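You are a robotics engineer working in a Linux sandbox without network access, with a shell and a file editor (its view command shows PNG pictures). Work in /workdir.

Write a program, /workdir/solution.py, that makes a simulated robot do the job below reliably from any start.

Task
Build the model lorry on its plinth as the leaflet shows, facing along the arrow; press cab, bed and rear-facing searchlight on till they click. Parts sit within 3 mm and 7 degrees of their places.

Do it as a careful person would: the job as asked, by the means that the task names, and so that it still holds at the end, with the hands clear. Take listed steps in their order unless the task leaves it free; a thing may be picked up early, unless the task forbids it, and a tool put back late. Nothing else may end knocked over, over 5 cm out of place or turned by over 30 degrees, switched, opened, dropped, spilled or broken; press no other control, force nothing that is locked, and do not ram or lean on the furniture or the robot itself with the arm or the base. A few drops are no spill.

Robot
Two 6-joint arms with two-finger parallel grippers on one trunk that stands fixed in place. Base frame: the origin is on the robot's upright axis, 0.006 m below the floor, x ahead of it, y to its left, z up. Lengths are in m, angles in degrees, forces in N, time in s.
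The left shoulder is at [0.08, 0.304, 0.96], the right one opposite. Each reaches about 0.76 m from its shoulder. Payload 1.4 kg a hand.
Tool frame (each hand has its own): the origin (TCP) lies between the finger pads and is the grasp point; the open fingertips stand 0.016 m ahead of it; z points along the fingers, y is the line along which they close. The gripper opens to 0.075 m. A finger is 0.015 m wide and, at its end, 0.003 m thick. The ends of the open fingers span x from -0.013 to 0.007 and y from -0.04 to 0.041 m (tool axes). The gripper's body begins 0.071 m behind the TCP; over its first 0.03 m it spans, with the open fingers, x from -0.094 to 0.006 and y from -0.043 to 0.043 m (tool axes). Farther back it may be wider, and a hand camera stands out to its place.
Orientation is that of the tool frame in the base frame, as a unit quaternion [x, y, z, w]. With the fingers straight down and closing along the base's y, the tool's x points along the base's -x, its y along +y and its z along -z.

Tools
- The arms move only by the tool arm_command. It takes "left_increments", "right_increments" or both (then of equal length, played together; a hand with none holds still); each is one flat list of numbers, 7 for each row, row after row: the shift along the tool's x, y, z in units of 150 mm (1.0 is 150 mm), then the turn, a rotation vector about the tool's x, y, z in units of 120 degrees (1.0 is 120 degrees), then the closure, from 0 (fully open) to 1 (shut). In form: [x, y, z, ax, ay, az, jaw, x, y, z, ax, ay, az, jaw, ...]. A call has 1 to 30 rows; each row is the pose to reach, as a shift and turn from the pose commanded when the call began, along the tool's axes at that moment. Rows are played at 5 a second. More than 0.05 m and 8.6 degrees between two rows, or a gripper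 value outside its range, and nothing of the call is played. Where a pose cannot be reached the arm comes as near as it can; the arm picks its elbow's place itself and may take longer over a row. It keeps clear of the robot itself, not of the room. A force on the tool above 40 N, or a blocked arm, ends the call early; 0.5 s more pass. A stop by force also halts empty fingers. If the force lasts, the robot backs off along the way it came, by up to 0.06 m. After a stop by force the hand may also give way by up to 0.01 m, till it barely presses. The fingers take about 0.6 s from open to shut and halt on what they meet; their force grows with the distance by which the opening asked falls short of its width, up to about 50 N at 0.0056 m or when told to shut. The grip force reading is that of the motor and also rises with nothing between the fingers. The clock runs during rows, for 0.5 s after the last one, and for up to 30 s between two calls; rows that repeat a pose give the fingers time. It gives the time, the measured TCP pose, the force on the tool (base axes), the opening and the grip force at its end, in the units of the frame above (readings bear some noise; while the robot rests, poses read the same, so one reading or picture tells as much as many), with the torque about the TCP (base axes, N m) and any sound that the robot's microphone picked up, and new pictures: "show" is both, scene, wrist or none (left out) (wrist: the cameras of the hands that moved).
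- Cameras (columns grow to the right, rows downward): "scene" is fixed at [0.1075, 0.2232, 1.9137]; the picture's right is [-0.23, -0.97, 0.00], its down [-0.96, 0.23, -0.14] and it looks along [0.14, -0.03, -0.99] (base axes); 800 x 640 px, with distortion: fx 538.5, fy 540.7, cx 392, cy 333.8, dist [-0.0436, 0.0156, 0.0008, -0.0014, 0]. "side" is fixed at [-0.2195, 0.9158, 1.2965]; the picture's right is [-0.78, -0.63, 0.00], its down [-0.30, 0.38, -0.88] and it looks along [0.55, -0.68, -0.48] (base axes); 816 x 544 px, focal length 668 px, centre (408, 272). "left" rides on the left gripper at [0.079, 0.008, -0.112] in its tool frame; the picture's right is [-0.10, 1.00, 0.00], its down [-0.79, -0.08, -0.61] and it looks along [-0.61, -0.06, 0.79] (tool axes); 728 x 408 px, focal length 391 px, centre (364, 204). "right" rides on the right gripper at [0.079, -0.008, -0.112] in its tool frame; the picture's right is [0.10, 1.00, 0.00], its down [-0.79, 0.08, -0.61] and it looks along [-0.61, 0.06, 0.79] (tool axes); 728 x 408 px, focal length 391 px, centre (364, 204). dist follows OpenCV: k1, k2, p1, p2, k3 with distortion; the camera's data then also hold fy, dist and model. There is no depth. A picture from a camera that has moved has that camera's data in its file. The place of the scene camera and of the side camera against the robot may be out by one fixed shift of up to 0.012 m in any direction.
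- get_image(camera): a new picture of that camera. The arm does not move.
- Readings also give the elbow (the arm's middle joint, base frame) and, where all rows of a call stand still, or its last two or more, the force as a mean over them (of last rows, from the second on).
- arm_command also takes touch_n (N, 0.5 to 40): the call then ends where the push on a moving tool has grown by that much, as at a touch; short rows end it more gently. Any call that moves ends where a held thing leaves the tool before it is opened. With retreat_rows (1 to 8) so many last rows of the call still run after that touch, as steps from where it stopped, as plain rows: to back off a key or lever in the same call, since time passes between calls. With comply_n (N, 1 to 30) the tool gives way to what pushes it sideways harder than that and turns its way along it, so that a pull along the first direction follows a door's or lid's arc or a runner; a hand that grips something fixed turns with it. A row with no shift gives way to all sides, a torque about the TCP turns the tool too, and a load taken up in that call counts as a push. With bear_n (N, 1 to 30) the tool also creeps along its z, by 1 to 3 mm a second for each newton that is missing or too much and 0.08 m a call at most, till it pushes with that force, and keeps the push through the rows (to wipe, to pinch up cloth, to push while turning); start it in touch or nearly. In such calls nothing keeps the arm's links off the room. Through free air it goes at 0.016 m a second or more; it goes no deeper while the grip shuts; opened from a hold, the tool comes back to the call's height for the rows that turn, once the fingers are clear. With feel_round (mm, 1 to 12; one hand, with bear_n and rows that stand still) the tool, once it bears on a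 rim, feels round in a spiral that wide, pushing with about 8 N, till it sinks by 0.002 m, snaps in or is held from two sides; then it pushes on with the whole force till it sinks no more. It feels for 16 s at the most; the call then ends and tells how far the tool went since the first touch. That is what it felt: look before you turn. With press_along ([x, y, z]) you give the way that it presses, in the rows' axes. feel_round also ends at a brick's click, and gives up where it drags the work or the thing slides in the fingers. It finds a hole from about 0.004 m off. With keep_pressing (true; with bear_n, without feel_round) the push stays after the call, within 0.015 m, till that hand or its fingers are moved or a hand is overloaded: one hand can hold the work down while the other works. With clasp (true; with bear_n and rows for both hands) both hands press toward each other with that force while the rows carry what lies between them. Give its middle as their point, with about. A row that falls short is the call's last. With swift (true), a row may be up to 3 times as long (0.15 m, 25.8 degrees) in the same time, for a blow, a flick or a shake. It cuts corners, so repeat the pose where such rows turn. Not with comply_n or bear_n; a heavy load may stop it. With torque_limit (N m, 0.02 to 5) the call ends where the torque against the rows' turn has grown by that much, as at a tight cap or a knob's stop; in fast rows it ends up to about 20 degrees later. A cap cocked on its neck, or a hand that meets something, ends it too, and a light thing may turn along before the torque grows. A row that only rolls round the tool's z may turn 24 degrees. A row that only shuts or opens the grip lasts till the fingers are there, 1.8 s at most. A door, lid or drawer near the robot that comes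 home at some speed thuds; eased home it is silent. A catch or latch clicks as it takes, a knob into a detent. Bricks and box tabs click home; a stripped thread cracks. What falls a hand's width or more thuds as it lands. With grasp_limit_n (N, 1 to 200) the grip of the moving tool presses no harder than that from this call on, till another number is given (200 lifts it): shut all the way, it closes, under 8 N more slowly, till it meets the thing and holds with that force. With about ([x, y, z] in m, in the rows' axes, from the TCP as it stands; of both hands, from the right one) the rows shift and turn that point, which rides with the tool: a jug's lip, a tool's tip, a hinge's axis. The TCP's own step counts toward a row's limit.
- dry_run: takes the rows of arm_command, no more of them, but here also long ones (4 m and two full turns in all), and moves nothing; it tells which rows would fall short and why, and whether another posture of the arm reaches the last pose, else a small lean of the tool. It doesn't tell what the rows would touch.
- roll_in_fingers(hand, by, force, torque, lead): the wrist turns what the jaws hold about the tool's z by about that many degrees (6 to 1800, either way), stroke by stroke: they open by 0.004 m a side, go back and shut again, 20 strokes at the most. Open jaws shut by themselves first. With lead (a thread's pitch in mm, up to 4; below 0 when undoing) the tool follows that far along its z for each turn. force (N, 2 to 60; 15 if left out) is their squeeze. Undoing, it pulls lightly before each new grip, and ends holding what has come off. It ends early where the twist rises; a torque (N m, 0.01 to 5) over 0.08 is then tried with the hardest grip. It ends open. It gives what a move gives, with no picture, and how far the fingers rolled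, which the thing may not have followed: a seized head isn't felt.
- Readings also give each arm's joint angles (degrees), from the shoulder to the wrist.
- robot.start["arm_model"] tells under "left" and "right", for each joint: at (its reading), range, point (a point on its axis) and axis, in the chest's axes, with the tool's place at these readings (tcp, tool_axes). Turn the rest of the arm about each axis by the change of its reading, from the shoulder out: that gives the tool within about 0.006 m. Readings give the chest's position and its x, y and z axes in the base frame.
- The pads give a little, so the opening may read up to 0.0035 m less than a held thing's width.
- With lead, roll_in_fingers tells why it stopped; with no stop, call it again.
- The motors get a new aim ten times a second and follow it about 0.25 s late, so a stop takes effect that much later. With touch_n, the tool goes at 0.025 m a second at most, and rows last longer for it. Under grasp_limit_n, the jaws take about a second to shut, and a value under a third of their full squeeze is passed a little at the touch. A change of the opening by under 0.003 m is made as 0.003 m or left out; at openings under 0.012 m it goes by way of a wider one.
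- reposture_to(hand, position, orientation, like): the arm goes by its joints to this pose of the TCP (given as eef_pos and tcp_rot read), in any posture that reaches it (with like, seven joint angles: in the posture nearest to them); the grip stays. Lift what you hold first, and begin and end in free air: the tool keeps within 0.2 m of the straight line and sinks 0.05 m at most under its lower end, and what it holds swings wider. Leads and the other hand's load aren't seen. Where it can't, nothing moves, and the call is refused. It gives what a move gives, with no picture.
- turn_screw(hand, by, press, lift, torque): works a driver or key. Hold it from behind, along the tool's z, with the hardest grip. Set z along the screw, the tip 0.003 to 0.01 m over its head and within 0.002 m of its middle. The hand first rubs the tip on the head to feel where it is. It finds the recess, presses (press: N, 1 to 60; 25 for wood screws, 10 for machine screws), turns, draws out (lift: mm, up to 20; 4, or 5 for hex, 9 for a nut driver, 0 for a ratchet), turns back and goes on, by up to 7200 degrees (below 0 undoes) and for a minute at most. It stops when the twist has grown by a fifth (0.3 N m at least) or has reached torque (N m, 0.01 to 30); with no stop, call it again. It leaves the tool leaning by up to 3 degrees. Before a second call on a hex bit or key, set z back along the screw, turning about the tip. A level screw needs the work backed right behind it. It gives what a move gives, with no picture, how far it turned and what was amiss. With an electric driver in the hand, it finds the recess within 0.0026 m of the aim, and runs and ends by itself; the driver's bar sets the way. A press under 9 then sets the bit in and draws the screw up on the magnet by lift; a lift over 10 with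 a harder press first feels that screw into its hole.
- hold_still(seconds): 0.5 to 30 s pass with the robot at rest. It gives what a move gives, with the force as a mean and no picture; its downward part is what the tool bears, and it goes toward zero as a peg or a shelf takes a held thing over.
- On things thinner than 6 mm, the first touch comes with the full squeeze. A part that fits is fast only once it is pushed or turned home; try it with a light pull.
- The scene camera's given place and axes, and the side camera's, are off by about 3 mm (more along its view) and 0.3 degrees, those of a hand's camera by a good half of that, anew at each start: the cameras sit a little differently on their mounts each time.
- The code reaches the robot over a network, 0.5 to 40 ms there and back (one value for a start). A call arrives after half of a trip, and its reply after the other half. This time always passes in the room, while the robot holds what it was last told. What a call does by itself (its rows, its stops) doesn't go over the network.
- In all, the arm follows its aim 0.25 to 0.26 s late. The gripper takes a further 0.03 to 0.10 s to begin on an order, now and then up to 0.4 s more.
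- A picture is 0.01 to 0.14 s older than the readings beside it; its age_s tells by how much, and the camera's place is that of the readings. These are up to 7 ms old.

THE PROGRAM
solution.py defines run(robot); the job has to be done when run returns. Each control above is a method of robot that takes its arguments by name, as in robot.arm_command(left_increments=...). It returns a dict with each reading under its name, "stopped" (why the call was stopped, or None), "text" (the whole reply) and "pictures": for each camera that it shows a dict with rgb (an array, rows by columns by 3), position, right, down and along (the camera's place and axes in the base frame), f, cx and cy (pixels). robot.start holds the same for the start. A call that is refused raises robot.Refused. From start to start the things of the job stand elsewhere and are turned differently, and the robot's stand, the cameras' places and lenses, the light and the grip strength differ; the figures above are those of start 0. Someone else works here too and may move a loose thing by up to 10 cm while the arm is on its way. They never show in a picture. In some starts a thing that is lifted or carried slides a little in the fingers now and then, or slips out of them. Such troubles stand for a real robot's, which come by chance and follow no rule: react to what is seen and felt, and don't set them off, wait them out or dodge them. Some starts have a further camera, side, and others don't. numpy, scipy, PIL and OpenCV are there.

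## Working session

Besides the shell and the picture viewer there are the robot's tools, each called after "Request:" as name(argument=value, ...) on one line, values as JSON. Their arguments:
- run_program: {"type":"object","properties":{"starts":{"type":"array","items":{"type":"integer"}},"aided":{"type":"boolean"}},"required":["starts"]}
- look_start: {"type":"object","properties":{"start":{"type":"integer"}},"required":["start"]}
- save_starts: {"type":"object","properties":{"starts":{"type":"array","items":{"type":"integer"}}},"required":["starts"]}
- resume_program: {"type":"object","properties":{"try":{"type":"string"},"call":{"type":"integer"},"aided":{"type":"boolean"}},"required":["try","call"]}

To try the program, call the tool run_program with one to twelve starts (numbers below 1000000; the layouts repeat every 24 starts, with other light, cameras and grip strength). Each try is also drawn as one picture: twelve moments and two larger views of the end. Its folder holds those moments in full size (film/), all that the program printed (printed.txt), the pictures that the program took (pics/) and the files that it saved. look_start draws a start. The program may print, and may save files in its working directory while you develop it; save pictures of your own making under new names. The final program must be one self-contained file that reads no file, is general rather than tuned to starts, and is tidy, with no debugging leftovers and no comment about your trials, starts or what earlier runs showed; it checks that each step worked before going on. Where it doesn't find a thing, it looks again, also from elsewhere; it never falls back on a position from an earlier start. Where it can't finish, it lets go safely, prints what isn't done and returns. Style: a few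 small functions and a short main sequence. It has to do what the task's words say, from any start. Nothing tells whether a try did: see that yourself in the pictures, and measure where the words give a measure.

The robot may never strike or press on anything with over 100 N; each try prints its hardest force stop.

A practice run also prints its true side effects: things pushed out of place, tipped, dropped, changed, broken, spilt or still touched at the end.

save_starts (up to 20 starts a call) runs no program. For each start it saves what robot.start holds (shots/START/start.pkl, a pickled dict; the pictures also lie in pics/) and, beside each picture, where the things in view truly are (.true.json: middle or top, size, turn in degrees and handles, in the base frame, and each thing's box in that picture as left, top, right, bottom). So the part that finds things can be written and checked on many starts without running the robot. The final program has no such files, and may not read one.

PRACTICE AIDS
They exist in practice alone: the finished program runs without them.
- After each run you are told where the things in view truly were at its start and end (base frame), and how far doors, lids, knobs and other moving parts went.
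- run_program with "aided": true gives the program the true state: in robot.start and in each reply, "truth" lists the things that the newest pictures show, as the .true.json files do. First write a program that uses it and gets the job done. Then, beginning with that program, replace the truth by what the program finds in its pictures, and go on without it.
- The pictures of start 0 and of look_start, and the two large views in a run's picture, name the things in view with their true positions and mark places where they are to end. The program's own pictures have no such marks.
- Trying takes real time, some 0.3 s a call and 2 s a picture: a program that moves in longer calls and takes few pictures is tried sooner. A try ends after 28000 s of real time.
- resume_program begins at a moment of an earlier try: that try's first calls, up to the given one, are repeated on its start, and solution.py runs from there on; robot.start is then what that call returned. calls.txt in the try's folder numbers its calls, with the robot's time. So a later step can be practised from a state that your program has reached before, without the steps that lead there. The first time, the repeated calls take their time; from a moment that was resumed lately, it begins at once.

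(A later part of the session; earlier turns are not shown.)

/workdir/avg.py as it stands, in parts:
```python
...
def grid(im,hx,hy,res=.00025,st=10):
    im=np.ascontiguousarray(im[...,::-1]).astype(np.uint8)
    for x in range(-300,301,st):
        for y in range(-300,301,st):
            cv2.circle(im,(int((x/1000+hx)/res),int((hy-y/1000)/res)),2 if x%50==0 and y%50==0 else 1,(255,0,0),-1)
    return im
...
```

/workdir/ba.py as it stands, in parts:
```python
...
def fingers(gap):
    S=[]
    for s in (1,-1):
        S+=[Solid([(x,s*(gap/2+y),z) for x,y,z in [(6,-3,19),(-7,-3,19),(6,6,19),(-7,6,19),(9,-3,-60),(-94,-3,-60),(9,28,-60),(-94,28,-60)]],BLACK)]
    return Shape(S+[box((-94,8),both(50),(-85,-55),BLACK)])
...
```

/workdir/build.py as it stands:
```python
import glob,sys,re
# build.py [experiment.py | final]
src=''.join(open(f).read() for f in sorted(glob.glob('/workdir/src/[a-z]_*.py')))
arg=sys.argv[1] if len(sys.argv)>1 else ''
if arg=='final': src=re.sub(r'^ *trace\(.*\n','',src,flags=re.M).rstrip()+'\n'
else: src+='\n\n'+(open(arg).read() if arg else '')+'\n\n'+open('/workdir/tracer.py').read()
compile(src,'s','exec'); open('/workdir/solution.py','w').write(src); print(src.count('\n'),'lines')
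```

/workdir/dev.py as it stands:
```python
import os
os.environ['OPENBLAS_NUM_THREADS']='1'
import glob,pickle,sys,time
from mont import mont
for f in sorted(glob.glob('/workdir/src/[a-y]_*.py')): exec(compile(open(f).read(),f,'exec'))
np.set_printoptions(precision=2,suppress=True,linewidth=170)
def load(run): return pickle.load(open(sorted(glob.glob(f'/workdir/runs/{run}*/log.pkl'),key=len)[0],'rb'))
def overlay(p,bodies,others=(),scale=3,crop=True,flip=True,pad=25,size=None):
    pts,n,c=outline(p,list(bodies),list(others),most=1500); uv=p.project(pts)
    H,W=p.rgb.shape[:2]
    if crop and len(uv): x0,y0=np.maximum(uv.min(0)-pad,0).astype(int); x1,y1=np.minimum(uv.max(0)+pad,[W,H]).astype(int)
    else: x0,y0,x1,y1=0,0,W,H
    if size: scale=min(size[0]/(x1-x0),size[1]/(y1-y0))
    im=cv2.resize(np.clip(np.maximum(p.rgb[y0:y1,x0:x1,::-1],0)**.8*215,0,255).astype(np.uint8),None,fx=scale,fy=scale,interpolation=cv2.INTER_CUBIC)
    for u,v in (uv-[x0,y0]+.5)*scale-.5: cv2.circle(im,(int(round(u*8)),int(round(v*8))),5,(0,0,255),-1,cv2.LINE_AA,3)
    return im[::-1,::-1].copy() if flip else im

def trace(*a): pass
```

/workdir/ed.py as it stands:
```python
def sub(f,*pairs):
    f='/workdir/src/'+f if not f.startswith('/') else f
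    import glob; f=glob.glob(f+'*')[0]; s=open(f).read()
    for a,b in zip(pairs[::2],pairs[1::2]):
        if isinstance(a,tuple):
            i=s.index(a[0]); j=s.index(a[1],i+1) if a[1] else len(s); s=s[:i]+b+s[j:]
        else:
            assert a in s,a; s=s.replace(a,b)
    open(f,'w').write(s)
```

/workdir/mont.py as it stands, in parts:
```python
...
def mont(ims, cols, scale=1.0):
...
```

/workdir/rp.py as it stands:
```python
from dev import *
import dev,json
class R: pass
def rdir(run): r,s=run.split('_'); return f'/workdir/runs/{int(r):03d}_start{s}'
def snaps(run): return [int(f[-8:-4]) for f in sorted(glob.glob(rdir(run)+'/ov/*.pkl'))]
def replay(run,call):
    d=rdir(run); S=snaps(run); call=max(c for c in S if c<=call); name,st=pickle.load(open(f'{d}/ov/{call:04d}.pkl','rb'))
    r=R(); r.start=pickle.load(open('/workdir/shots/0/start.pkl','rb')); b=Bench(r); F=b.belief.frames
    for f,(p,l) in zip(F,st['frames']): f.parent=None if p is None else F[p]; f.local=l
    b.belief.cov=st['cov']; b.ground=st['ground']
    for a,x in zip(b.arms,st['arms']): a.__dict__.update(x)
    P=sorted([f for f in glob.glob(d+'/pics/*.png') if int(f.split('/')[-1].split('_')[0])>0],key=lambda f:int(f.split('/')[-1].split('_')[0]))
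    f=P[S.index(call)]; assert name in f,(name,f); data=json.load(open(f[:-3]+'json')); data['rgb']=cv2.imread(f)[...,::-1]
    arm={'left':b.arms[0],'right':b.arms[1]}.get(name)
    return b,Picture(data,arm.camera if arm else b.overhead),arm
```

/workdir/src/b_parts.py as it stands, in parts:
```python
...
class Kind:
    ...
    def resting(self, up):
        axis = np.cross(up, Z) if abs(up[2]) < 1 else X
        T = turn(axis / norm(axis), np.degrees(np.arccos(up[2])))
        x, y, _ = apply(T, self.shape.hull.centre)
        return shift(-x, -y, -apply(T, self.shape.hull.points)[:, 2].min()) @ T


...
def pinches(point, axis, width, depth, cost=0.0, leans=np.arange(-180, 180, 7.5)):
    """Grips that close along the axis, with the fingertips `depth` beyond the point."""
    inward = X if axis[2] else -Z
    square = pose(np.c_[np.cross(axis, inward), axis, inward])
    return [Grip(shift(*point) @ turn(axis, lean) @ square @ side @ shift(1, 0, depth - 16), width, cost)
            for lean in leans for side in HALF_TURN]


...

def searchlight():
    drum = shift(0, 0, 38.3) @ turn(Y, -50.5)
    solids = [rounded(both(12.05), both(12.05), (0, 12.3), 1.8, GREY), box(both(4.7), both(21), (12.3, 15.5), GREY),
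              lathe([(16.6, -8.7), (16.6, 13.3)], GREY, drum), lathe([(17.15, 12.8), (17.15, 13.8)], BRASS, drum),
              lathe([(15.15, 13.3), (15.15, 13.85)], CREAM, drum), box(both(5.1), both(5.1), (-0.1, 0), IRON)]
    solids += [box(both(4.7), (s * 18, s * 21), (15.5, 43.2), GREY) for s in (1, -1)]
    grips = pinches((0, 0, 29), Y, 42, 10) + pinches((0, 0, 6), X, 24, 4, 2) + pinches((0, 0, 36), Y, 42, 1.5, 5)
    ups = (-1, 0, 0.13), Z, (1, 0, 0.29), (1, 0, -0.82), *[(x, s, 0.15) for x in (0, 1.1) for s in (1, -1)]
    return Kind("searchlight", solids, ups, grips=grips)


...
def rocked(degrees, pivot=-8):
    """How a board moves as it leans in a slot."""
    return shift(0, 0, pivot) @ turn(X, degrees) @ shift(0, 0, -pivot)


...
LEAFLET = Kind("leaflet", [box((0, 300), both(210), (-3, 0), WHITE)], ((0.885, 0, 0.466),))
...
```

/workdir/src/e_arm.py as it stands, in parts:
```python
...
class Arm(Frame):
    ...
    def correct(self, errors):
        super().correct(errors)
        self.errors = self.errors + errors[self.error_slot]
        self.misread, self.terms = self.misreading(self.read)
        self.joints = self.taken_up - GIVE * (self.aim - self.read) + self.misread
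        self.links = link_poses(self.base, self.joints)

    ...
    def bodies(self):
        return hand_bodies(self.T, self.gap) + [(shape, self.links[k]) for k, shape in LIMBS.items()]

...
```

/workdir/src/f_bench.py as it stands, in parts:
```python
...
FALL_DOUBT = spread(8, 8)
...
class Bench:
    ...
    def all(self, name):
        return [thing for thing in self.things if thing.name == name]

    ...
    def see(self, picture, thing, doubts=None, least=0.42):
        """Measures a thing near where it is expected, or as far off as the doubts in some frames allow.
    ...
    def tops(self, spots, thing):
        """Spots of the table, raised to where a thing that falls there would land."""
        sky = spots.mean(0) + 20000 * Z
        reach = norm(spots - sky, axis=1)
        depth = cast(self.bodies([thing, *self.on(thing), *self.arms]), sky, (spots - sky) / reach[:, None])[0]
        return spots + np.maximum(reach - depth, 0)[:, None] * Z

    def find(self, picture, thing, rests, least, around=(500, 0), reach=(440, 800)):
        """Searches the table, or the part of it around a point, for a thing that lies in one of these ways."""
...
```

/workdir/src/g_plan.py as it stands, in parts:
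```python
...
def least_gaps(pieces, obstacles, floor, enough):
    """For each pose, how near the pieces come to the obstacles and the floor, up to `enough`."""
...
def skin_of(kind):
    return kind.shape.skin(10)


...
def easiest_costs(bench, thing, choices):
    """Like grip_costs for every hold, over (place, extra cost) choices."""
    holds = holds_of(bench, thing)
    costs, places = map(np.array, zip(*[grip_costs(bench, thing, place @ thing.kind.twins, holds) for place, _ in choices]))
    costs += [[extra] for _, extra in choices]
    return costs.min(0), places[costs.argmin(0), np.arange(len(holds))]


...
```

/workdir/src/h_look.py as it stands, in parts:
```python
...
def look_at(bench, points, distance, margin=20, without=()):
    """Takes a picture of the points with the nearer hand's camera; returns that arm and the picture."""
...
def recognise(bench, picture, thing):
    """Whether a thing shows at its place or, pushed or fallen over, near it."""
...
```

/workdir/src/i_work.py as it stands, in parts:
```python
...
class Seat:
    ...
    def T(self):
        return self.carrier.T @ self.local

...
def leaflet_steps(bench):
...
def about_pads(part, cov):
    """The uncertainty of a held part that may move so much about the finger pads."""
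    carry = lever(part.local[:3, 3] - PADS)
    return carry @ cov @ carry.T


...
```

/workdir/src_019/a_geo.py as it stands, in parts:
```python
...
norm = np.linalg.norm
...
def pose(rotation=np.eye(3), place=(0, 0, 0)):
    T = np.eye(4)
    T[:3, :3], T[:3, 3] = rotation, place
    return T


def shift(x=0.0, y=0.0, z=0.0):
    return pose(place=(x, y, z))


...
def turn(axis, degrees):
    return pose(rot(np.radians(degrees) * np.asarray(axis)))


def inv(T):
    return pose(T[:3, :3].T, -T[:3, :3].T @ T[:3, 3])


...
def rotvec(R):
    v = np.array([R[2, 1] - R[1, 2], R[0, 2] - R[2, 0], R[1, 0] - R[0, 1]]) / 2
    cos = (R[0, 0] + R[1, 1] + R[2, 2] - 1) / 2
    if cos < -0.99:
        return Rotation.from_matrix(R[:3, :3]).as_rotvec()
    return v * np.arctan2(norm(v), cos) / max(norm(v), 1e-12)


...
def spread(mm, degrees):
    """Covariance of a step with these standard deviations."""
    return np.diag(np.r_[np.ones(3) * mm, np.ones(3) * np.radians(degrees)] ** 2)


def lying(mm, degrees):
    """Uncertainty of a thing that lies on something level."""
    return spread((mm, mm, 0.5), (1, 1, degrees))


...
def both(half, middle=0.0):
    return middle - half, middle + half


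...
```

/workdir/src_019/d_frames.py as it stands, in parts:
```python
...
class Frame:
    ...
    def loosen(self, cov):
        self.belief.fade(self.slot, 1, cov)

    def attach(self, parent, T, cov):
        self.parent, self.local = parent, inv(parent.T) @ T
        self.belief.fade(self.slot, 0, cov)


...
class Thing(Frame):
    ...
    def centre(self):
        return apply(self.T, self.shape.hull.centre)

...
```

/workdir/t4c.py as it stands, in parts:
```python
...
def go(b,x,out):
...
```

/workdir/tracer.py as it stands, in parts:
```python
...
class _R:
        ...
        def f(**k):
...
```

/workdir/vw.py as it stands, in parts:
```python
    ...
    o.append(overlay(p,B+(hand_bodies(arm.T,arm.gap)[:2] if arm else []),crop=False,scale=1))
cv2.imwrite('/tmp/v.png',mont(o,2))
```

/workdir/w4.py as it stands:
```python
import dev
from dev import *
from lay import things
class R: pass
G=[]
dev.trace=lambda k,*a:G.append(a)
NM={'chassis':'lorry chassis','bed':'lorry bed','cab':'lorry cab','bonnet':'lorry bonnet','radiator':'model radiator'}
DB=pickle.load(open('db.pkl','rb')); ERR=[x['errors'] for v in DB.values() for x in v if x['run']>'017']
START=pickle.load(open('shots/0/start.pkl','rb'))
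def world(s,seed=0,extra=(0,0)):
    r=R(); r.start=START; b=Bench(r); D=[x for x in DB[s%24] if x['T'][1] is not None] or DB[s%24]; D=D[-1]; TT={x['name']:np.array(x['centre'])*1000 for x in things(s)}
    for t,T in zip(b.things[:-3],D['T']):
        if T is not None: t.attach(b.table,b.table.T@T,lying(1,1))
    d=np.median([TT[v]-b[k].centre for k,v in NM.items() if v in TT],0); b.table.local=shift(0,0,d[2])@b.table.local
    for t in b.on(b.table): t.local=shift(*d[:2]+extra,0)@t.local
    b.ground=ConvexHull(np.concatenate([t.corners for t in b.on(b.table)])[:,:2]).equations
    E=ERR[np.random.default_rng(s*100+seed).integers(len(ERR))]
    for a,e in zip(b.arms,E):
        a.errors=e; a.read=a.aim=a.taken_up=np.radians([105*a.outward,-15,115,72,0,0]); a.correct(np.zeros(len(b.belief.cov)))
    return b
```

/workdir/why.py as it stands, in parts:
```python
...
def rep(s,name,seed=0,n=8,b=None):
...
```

```bash
cd /workdir && cat > /tmp/x.py <<'E'
from rp import *
G=[]
dev.trace=lambda k,*a:G.append((k,a))
ims=[]
for call in (867,929,864):
    b,p,a=replay('23_48',call); t=b['bed']; t.astray=True
    ups=[np.array(u)/norm(u) for u in itertools.product((-1,0,1),repeat=3) if any(u)]
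    n=80; k=np.arange(n)+.5; z=1-2*k/n; ups=np.c_[np.sqrt(1-z*z)*np.cos(2.39996*k),np.sqrt(1-z*z)*np.sin(2.39996*k),z]
    rests=[t.kind.resting(u) for u in ups]
    t0=time.time(); c=t.centre
    t.astray=False
    ok=b.find(p,t,rests,0.1,c[:2],130); _,(pp,_,T,score,gs)=G[-1]
    print(call,c.round(),ok,np.sort([g[1] for g in gs])[::-1][:5],t.centre.round(),T[2,:3],time.time()-t0)
    s=b.see(p,t,{t:FALL_DOUBT}); f=G[-1][1][2]; print(s,f.score,t.T[2,:3],t.centre)
    ims.append(overlay(p,[(t.shape,t.T)],b.bodies([t]),size=(420,400),pad=40))
cv2.imwrite('/tmp/v.png',mont(ims,3))
E
python3 - < /tmp/x.py; cat mont.py
```

```text
867 [341. 136. 787.] True [0.34 0.19 0.18 0.18 0.17] [347. 138. 792.] [-0.03 -0.94  0.35] 36.521921157836914
True 0.7316439746958372 [-0.   -0.91  0.41] [349.12 138.49 786.48]
929 [341. 136. 787.] True [0.34 0.19 0.18 0.17 0.16] [348. 138. 793.] [-0.04 -0.93  0.37] 37.747992277145386
True 0.7248674670645537 [-0.   -0.91  0.41] [349.21 139.14 786.39]
864 [341. 136. 787.] True [0.42 0.27 0.23 0.2  0.18] [348. 137. 792.] [-0.03 -0.92  0.38] 13.159438848495483
True 0.7238118832677742 [-0.02 -0.92  0.39] [348.16 137.23 792.45]
import cv2, numpy as np, sys
def mont(ims, cols, scale=1.0):
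    ims=[cv2.imread(i) if isinstance(i,str) else i for i in ims]
    ims=[cv2.resize(i,None,fx=scale,fy=scale,interpolation=cv2.INTER_AREA if scale<1 else cv2.INTER_CUBIC) for i in ims]
    h=max(i.shape[0] for i in ims); w=max(i.shape[1] for i in ims)
    rows=(len(ims)+cols-1)//cols
    o=np.zeros((rows*h,cols*w,3),np.uint8)
    for k,i in enumerate(ims):
        o[k//cols*h:k//cols*h+i.shape[0],k%cols*w:k%cols*w+i.shape[1]]=i
    return o
if __name__=='__main__':
    cv2.imwrite(sys.argv[1],mont(sys.argv[4:],int(sys.argv[2]),float(sys.argv[3])))
```

View /tmp/v.png

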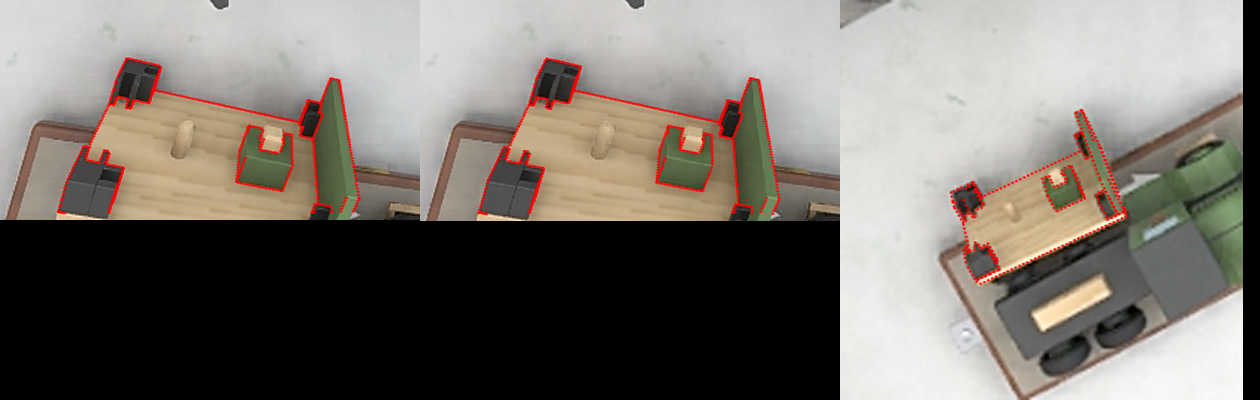

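```bash
cd /workdir && cat > /tmp/x.py <<'E'
from ed import sub
sub('b_','''        self.grips = grips

    def resting''','''        self.tilts = [self.resting((turn(Z, 137.5 * k) @ turn(X, np.degrees(np.arccos(1 - (k + 0.5) / 40))))[:3, 2]) for k in range(80)]
        self.grips = grips

    def resting''','"""A shape, the sides it can lie on, the poses','"""A shape, the ways it can lie or lean on something, the poses')
sub('f_','''spots = self.tops(grid.reshape(-1, 3), thing) if thing.astray else grid.reshape(-1, 3)''',
'''spots = grid.reshape(-1, 3)
        spots = np.r_[spots, self.tops(spots, thing)] if thing.astray else spots''',
'''spots = spots[possible & (visible & (explained < 0.85)).ravel() | (thing.kind is LEAFLET)]''',
'''spots = np.unique(spots[possible & (visible & (explained < 0.85)).ravel() | (thing.kind is LEAFLET)], axis=0)''')
sub('h_','''    spots = sorted(spots[(bench.ground @ spots.T).max(0) < 90, :2], key=lambda spot: norm(spot - thing.centre[:2]))
    for spot in spots:
        with contextlib.suppress(Trouble):
            _, picture = look_at(bench, np.array([[*spot, bench.table.T[2, 3]]]), 300, 75)
            if bench.find(picture, thing, thing.kind.rests, 0.3, spot, 130):
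''','''    spots = sorted(spots[(bench.ground @ spots.T).max(0) < 90, :2], key=lambda spot: norm(spot - thing.lost_at))
    for rank, spot in enumerate([thing.lost_at, *spots]):
        with contextlib.suppress(Trouble):
            _, picture = look_at(bench, np.array([[*spot, bench.table.T[2, 3]]]), 300, 75)
            if bench.find(picture, thing, thing.kind.rests + thing.kind.tilts * (rank < 3), 0.28, spot, 130):
''',
'''    for rests, least, reach in (([thing.rest], 0.3, 30), (thing.kind.rests, 0.17, 70))[thing.astray:]:''',
'''    searches = ([thing.rest], 0.3, 30), (thing.kind.rests, 0.17, 70), (thing.kind.tilts, 0.17, 50)
    for rests, least, reach in searches[1:] if thing.astray else searches[:2]:''')
sub('d_','''        self.home, self.missed_at, self.astray = None, [], False

    def lose(self):
''','''        self.home, self.missed_at, self.astray, self.lost_at = None, [], False, np.array([450, 0])

    def lose(self):
        self.lost_at = self.lost_at if self.astray else self.centre[:2]
''')
E
python3 - < /tmp/x.py; grep -n "astray" src/*.py | cut -c1-170; for s in 32 33; do grep -nE "TROUBLE" runs/023_start$s/log.txt | tail -12 | head -3| cut -c1-170; done
```

```text
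src/d_frames.py:81:        self.home, self.missed_at, self.astray, self.lost_at = None, [], False, np.array([450, 0])
src/d_frames.py:84:        self.lost_at = self.lost_at if self.astray else self.centre[:2]
src/d_frames.py:85:        self.local, self.parent, self.astray = self.T, None, True
src/f_bench.py:95:        spots = np.r_[spots, self.tops(spots, thing)] if thing.astray else spots
src/h_look.py:27:            bench.find(picture, thing, thing.kind.rests if thing.astray else [thing.rest], 0.15)
src/h_look.py:63:    if not bench.on_table(thing) and not thing.astray:
src/h_look.py:67:    for rests, least, reach in searches[1:] if thing.astray else searches[:2]:
src/h_look.py:70:            if bench.see(picture, thing, {thing: FALL_DOUBT if thing.astray else PLACE_DOUBT}, 0.3 if unmoved else 0.42):
src/i_work.py:291:    part.astray = False
672: 764 1316 TROUBLE no way to bring the side board to its place
683: 779 1344 TROUBLE the side board is not where it was
926:1016 1786 TROUBLE the held thing left the tool
530: 642 1015 TROUBLE the fingers do not get round the bed
644: 769 1240 TROUBLE the held thing left the tool
752: 879 1436 TROUBLE the held thing left the tool
```

```bash
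cd /workdir && cat > /tmp/x.py <<'E'
from ed import sub
sub('i_','''    part.astray = False
''','','''    part.loosen(about_pads(part, spread((0.6, 0.15, 0.6), (0.3, 1.2, 0.25))))
''','''    part.loosen(about_pads(part, spread((0.6, 0.15, 0.6), (0.3, 1.2, 0.25))))
    part.astray = False
''')
E
python3 - < /tmp/x.py; for s in 32 33; do grep -nE "TROUBLE" runs/023_start$s/log.txt | tail -9 | cut -c1-170|head -4; done
cat > /tmp/x.py <<'E'
from why import *
from rp import replay,overlay
from t4c import go
ims=[]
for run,call,name,k in (('23_48',867,'bed',7),('23_32',1100,'searchlight',12),('23_33',960,'side board',10)):
    b,p,a=replay(run,call)
    if run=='23_48':
        t=b['bed']; t.astray=True; t0=time.time(); print(b.find(p,t,t.kind.rests+t.kind.tilts,.28,t.centre[:2],130),recognise(b,p,t),t.T[2,:3],time.time()-t0)
    t=[t for t in b.all(name) if t.parent is b.table][0]
    seats=leaflet_steps(b); x=seats[k]; x.part=t
    for a in b.arms: a.caution=1; a.mishaps=[]; a.read=a.aim=a.taken_up=np.radians([105*a.outward,-15,115,72,0,0]); a.correct(np.zeros(len(b.belief.cov)))
    ims.append(overlay(p,[(t.shape,t.T)],b.bodies([t]),size=(420,400),pad=120))
    rep(run,t,b=b,n=4); out=[]; t0=time.time(); go(b,x,out); print(out,time.time()-t0,flush=True)
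cv2.imwrite('/tmp/v.png',mont(ims,3))
E
timeout 570 python3 - < /tmp/x.py
```

```text
942:1026 1814 TROUBLE no way to bring the searchlight to its place
957:1038 1841 TROUBLE no way to bring the searchlight to its place
972:1051 1869 TROUBLE no way to bring the searchlight to its place
988:1064 1898 TROUBLE no way to bring the searchlight to its place
762: 891 1462 TROUBLE no way to bring the side board to its place
771: 904 1489 TROUBLE no way to bring the side board to its place
780: 918 1517 TROUBLE no way to bring the side board to its place
789: 932 1547 TROUBLE no way to bring the side board to its place
True True [-0.   -0.91  0.41] 67.28637337684631
23_48 bed [349. 138. 786.] [[-0.19, -0.4, -0.9], [0.98, -0.08, -0.17], [-0.0, -0.91, 0.41]]
   -4.6 6.2 l 24 68 25 37 [21.  0. 36.] 15.0:0:axle 15.0:0:axle 15.0:0:axle
   -8.5 5.7 r 24 66 25 37 [24.  1. 36.] 14.1:3:table 15.0:0:axle 15.0:0:axle
   -8.9 5.6 l 24 51 25 37 [24. -1. 36.] 15.0:0:axle 15.0:0:axle 15.0:0:axle
   -8.9 3.7 r 24 51 25 37 [24. -1. 36.] 15.0:0:axle 15.0:0:axle 15.0:0:axle
['bed FAILinf,1'] 1.4300343990325928
23_32 searchlight [562. -81. 750.] [[-0.04, -0.97, -0.26], [0.13, -0.26, 0.96], [-0.99, 0.01, 0.14]]
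   -5.8 3.9 l 42 45 0 42 [-3.  0. 34.] -5.8:3:axle -4.0:0:side board -3.6:2:chassis
   -8.3 4.2 l 42 52 0 42 [-2.  0. 35.] -8.3:2:axle -6.4:3:axle -5.6:0:axle
   -10.5 3.6 l 42 45 25 55 [-8.  0. 48.] -10.5:3:radiator -5.4:0:cab -4.0:7:side board
   -10.6 4.9 l 42 60 0 42 [-1.  0. 35.] -11.9:10:cab -10.6:3:table -9.6:0:axle
['sea FAILinf,2'] 1.8001010417938232
23_33 side board [ 578. -207.  735.] [[-0.9, -0.01, -0.45], [-0.45, 0.01, 0.9], [-0.01, 1.0, -0.01]]
   1.2 1.2 r 28 16 0 41 [ 44. -16.   0.] 1.2:4:table 1.6:6:table 6.9:4:searchlight
   1.2 1.2 r 28 16 0 41 [44. 16.  0.] 1.2:4:table 1.6:6:table 6.9:4:searchlight
   0.8 1.9 r 28 24 0 41 [30. 15.  0.] 0.8:4:table 1.3:6:table 15.0:0:axle
   0.8 1.9 r 28 24 0 41 [ 30. -15.   0.] 0.8:4:table 1.3:6:table 15.0:0:axle
['sid 31Hl/40'] 1.7646455764770508
```

View /tmp/v.png

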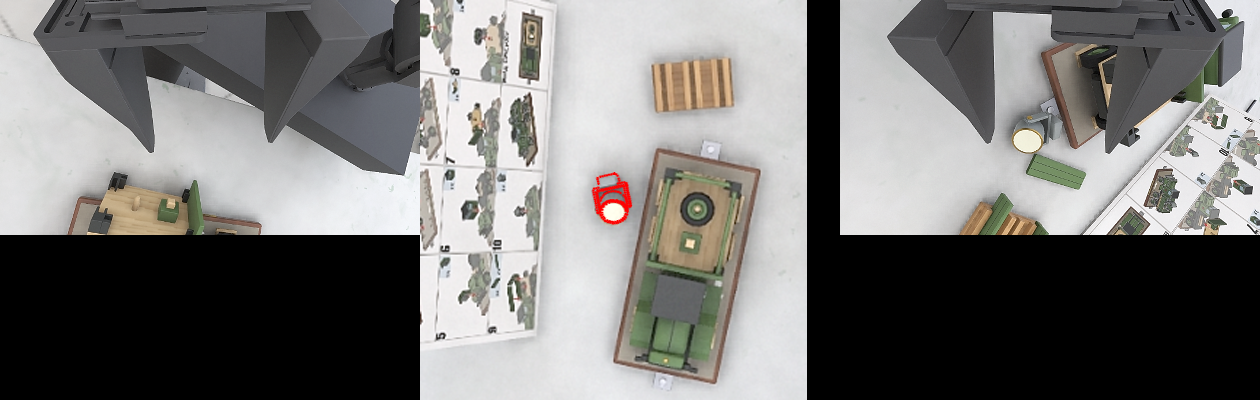

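```bash
cd /workdir && cat > /tmp/x.py <<'E'
from ed import sub
sub('g_',('''    """The costs of the holds where the thing is now;''','''def seat_costs'''),
'''    """The costs of the holds where the thing is now; a board in its slot, and at a pinch anything, rocks to suit the fingers."""
    choices = [(thing.T, 0)]
    if thing.parent is bench.block:
        choices += [(thing.T @ rocked(rock), abs(rock) / 2) for rock in np.arange(-12, 13, 4) - np.degrees(rotvec(thing.local)[0])]
    elif bench.arms[0].caution < 1:
        pivots = [shift(*thing.centre) @ turn(Z, yaw) for yaw in range(0, 360, 45)]
        choices += [(pivot @ turn(X, rock) @ inv(pivot) @ thing.T, rock) for pivot in pivots for rock in (9, 18)]
    return easiest_costs(bench, thing, choices)


''')
sub('b_','''pinches((0, 0, 5), Y, 47, 3, 2)
''','''pinches((0, 0, 5), Y, 47, 3, 2)
    grips += [grip for y in both(33) for grip in pinches((56.85, y, 43), X, 5.5, 4, 15)]
''')
E
python3 - < /tmp/x.py
cat > t22.py <<'E'
from why import *
from rp import replay
from t4c import go
for run,call,name,k in (('23_48',867,'bed',7),('23_32',1100,'searchlight',12)):
    b,p,a=replay(run,call)
    if run=='23_48':
        t=b['bed']; t.attach(b.table,shift(0,0,b.table.T[2,3])@pose(Rotation.from_matrix([[-0.19, -0.4, -0.9], [0.98, -0.08, -0.17], [-0.0, -0.91, 0.41]]).as_matrix()),lying(1,1)); t.local=shift(*(349,138.5,786.5)-t.centre)@t.local
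    t=[t for t in b.all(name) if t.parent is b.table][0]
    seats=leaflet_steps(b); x=seats[k]; x.part=t
    for a in b.arms: a.caution=1; a.mishaps=[]; a.read=a.aim=a.taken_up=np.radians([105*a.outward,-15,115,72,0,0]); a.correct(np.zeros(len(b.belief.cov)))
    out=[]; t0=time.time(); go(b,x,out); print(out,time.time()-t0,flush=True)
E
cat > t23.py <<'E'
# random falls: plan success per part and rest
from why import *
from t4c import go
seed=int(sys.argv[1]); rng=np.random.default_rng(seed); T0=time.time()
while time.time()-T0<float(sys.argv[2]):
    s=int(rng.integers(24)); b=world(s,seed); seats=leaflet_steps(b); k=int(rng.choice([0,2,3,4,5,6,6,7,8,9,11,12,12] if len(sys.argv)<4 else eval(sys.argv[3]))); x=seats[k]; t=x.part
    for y in seats[:k]: y.part.attach(y.carrier,y.T,lying(1,1))
    r=int(rng.integers(len(t.kind.rests))); r=0 if t.name in('axle','chassis','spare wheel') or 'board' in t.name else r; c=t.centre
    for _ in range(50):
        f=rng.uniform(0,1); p=c*(1-f)+x.T[:3,3]*f+rng.normal(size=3)*35
        T=shift(*p[:2],b.table.T[2,3])@turn(Z,rng.uniform(0,360))@t.kind.rests[r]
        if least_gaps([(skin_of(t.kind),T[None],0)],b.bodies([t]),-np.inf,5)[0]>1: break
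    else: continue
    t.attach(b.table,T,lying(1,1)); out=[]; t0=time.time(); go(b,x,out); print(t.name[:4],r,s,t.centre[:2].round(),*out,'%ds'%(time.time()-t0),flush=True)
E
(timeout 500 python3 t22.py; timeout 400 python3 t23.py 2 300) > /tmp/a.txt & timeout 560 python3 t23.py 1 420 > /tmp/b.txt; wait; head -2 /tmp/a.txt; cat /tmp/a.txt /tmp/b.txt | wc -l; cat /tmp/a.txt /tmp/b.txt | grep -E "FAIL| \.+[0-9]" | sort
```

```text
['bed 44ll/0'] 2.3913230895996094
['sea .30rr/45'] 3.642277717590332
324
['sea .30rr/45'] 3.642277717590332
bed 2 1 [416. -71.] bed FAILinf,2 4s
bed 2 11 [425. -23.] bed .21r/67 2s
bed 2 4 [ 539. -137.] bed .20r/67 1s
bed 4 11 [425. -23.] bed .65rl/8 4s
radi 1 13 [485. 173.] rad .45ll/53 3s
radi 1 17 [480. 141.] rad .55rl/60 6s
radi 2 7 [610.  95.] rad .55rl*/52 4s
sear 2 20 [470. -70.] sea .35rr/0 5s
sear 3 0 [424. 168.] sea .38Hr/67 3s
sear 3 13 [493.  28.] sea FAIL2,3 10s
sear 3 18 [495. -64.] sea FAILinf,2 21s
sear 3 8 [458. -37.] sea FAIL2,2 13s
sear 4 18 [495. -64.] sea .29Hr/15 2s
sear 4 7 [593. -50.] sea FAIL10,5 11s
sear 5 19 [ 513. -196.] sea .37Hr/22 3s
sear 5 19 [ 513. -196.] sea .38Hr/30 3s
sear 6 0 [424. 168.] sea .43l/38 3s
sear 6 22 [547. -69.] sea .43Hr/60 2s
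sear 6 3 [492. 122.] sea .37Hl/0 2s
sear 7 12 [496. -62.] sea FAIL18,2 16s
sear 7 14 [462. 148.] sea .30l/30 2s
sear 7 17 [451.  -1.] sea .32Hl/23 3s
sear 7 20 [470. -70.] sea .39rr/0 3s
sear 7 20 [470. -70.] sea FAIL20,2 17s
sear 7 4 [ 543. -116.] sea .48rr/15 2s
sear 7 5 [ 463. -159.] sea .33Hl/53 2s
sear 7 6 [447.  16.] sea .31Hl/23 2s
sear 7 6 [447.  16.] sea .38rl/15 3s
sear 7 9 [515. -54.] sea .41rr/22 2s
side 0 17 [486. -28.] sid .27Hl/40 4s
side 0 19 [ 548. -223.] sid FAIL24,2 17s
side 0 19 [ 548. -223.] sid FAIL7,2 17s
side 0 19 [ 548. -223.] sid FAIL9,2 20s
side 0 6 [489.   1.] sid .32Hl/20 5s
side 0 7 [631. -73.] sid FAIL8,11 20s
side 0 7 [631. -73.] sid FAIL8,11 27s
side 0 9 [550. -80.] sid .47Hl/42t12 4s
tail 0 10 [476.  56.] tai .41Hl/40 3s
tail 0 14 [473.  73.] tai .47Hr/30 3s
tail 0 16 [ 506. -128.] tai .31Hl/50 3s
tail 0 19 [ 496. -269.] tai FAIL7,3 15s
tail 0 2 [523. -78.] tai .40Hl/50 3s
tail 0 2 [523. -78.] tai .41Hl/50 3s
tail 0 6 [453. -59.] tai .37Hl/60 4s
tail 0 6 [453. -59.] tai .47Hr/10 3s
tail 0 7 [ 585. -125.] tai ...50Hl/60 8s
tail 0 8 [ 446. -111.] tai .49Hl/39 4s
tail 0 8 [ 446. -111.] tai .54Hl/59 4s
```

```bash
cd /workdir && python3 build.py && cp -r src src_030 && cat sm.py | head -40
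```

```text
2260 lines
import sys,re,glob
for f in sorted(glob.glob(f'/workdir/runs/{int(sys.argv[1]):03d}_start*/log.txt'),key=lambda f:int(f.split('start')[1].split('/')[0])):
    o=[];n=0
    for l in open(f):
        w=l.split()
        if ' LOWERED' in l: n=int(re.search(r' (\d) \[',l)[1])
        elif ' PLACED' in l: o.append('%s%s%s'%(w[3][:3],w[0],'(%d)'%n if n else '')); n=0
        elif 'heard:' in l: o.append({'snap':'+'}.get(w[-1],w[-1].upper()+w[0]))
        elif 'TROUBLE' in l: o.append('T'+w[0])
        elif 'END' in l: o.append('END %s %ss cpu%s'%(w[0],w[1],w[-1]))
    print(f.split('start')[1].split('/')[0]+':',' '.join(o).replace('+ ','+'))
```

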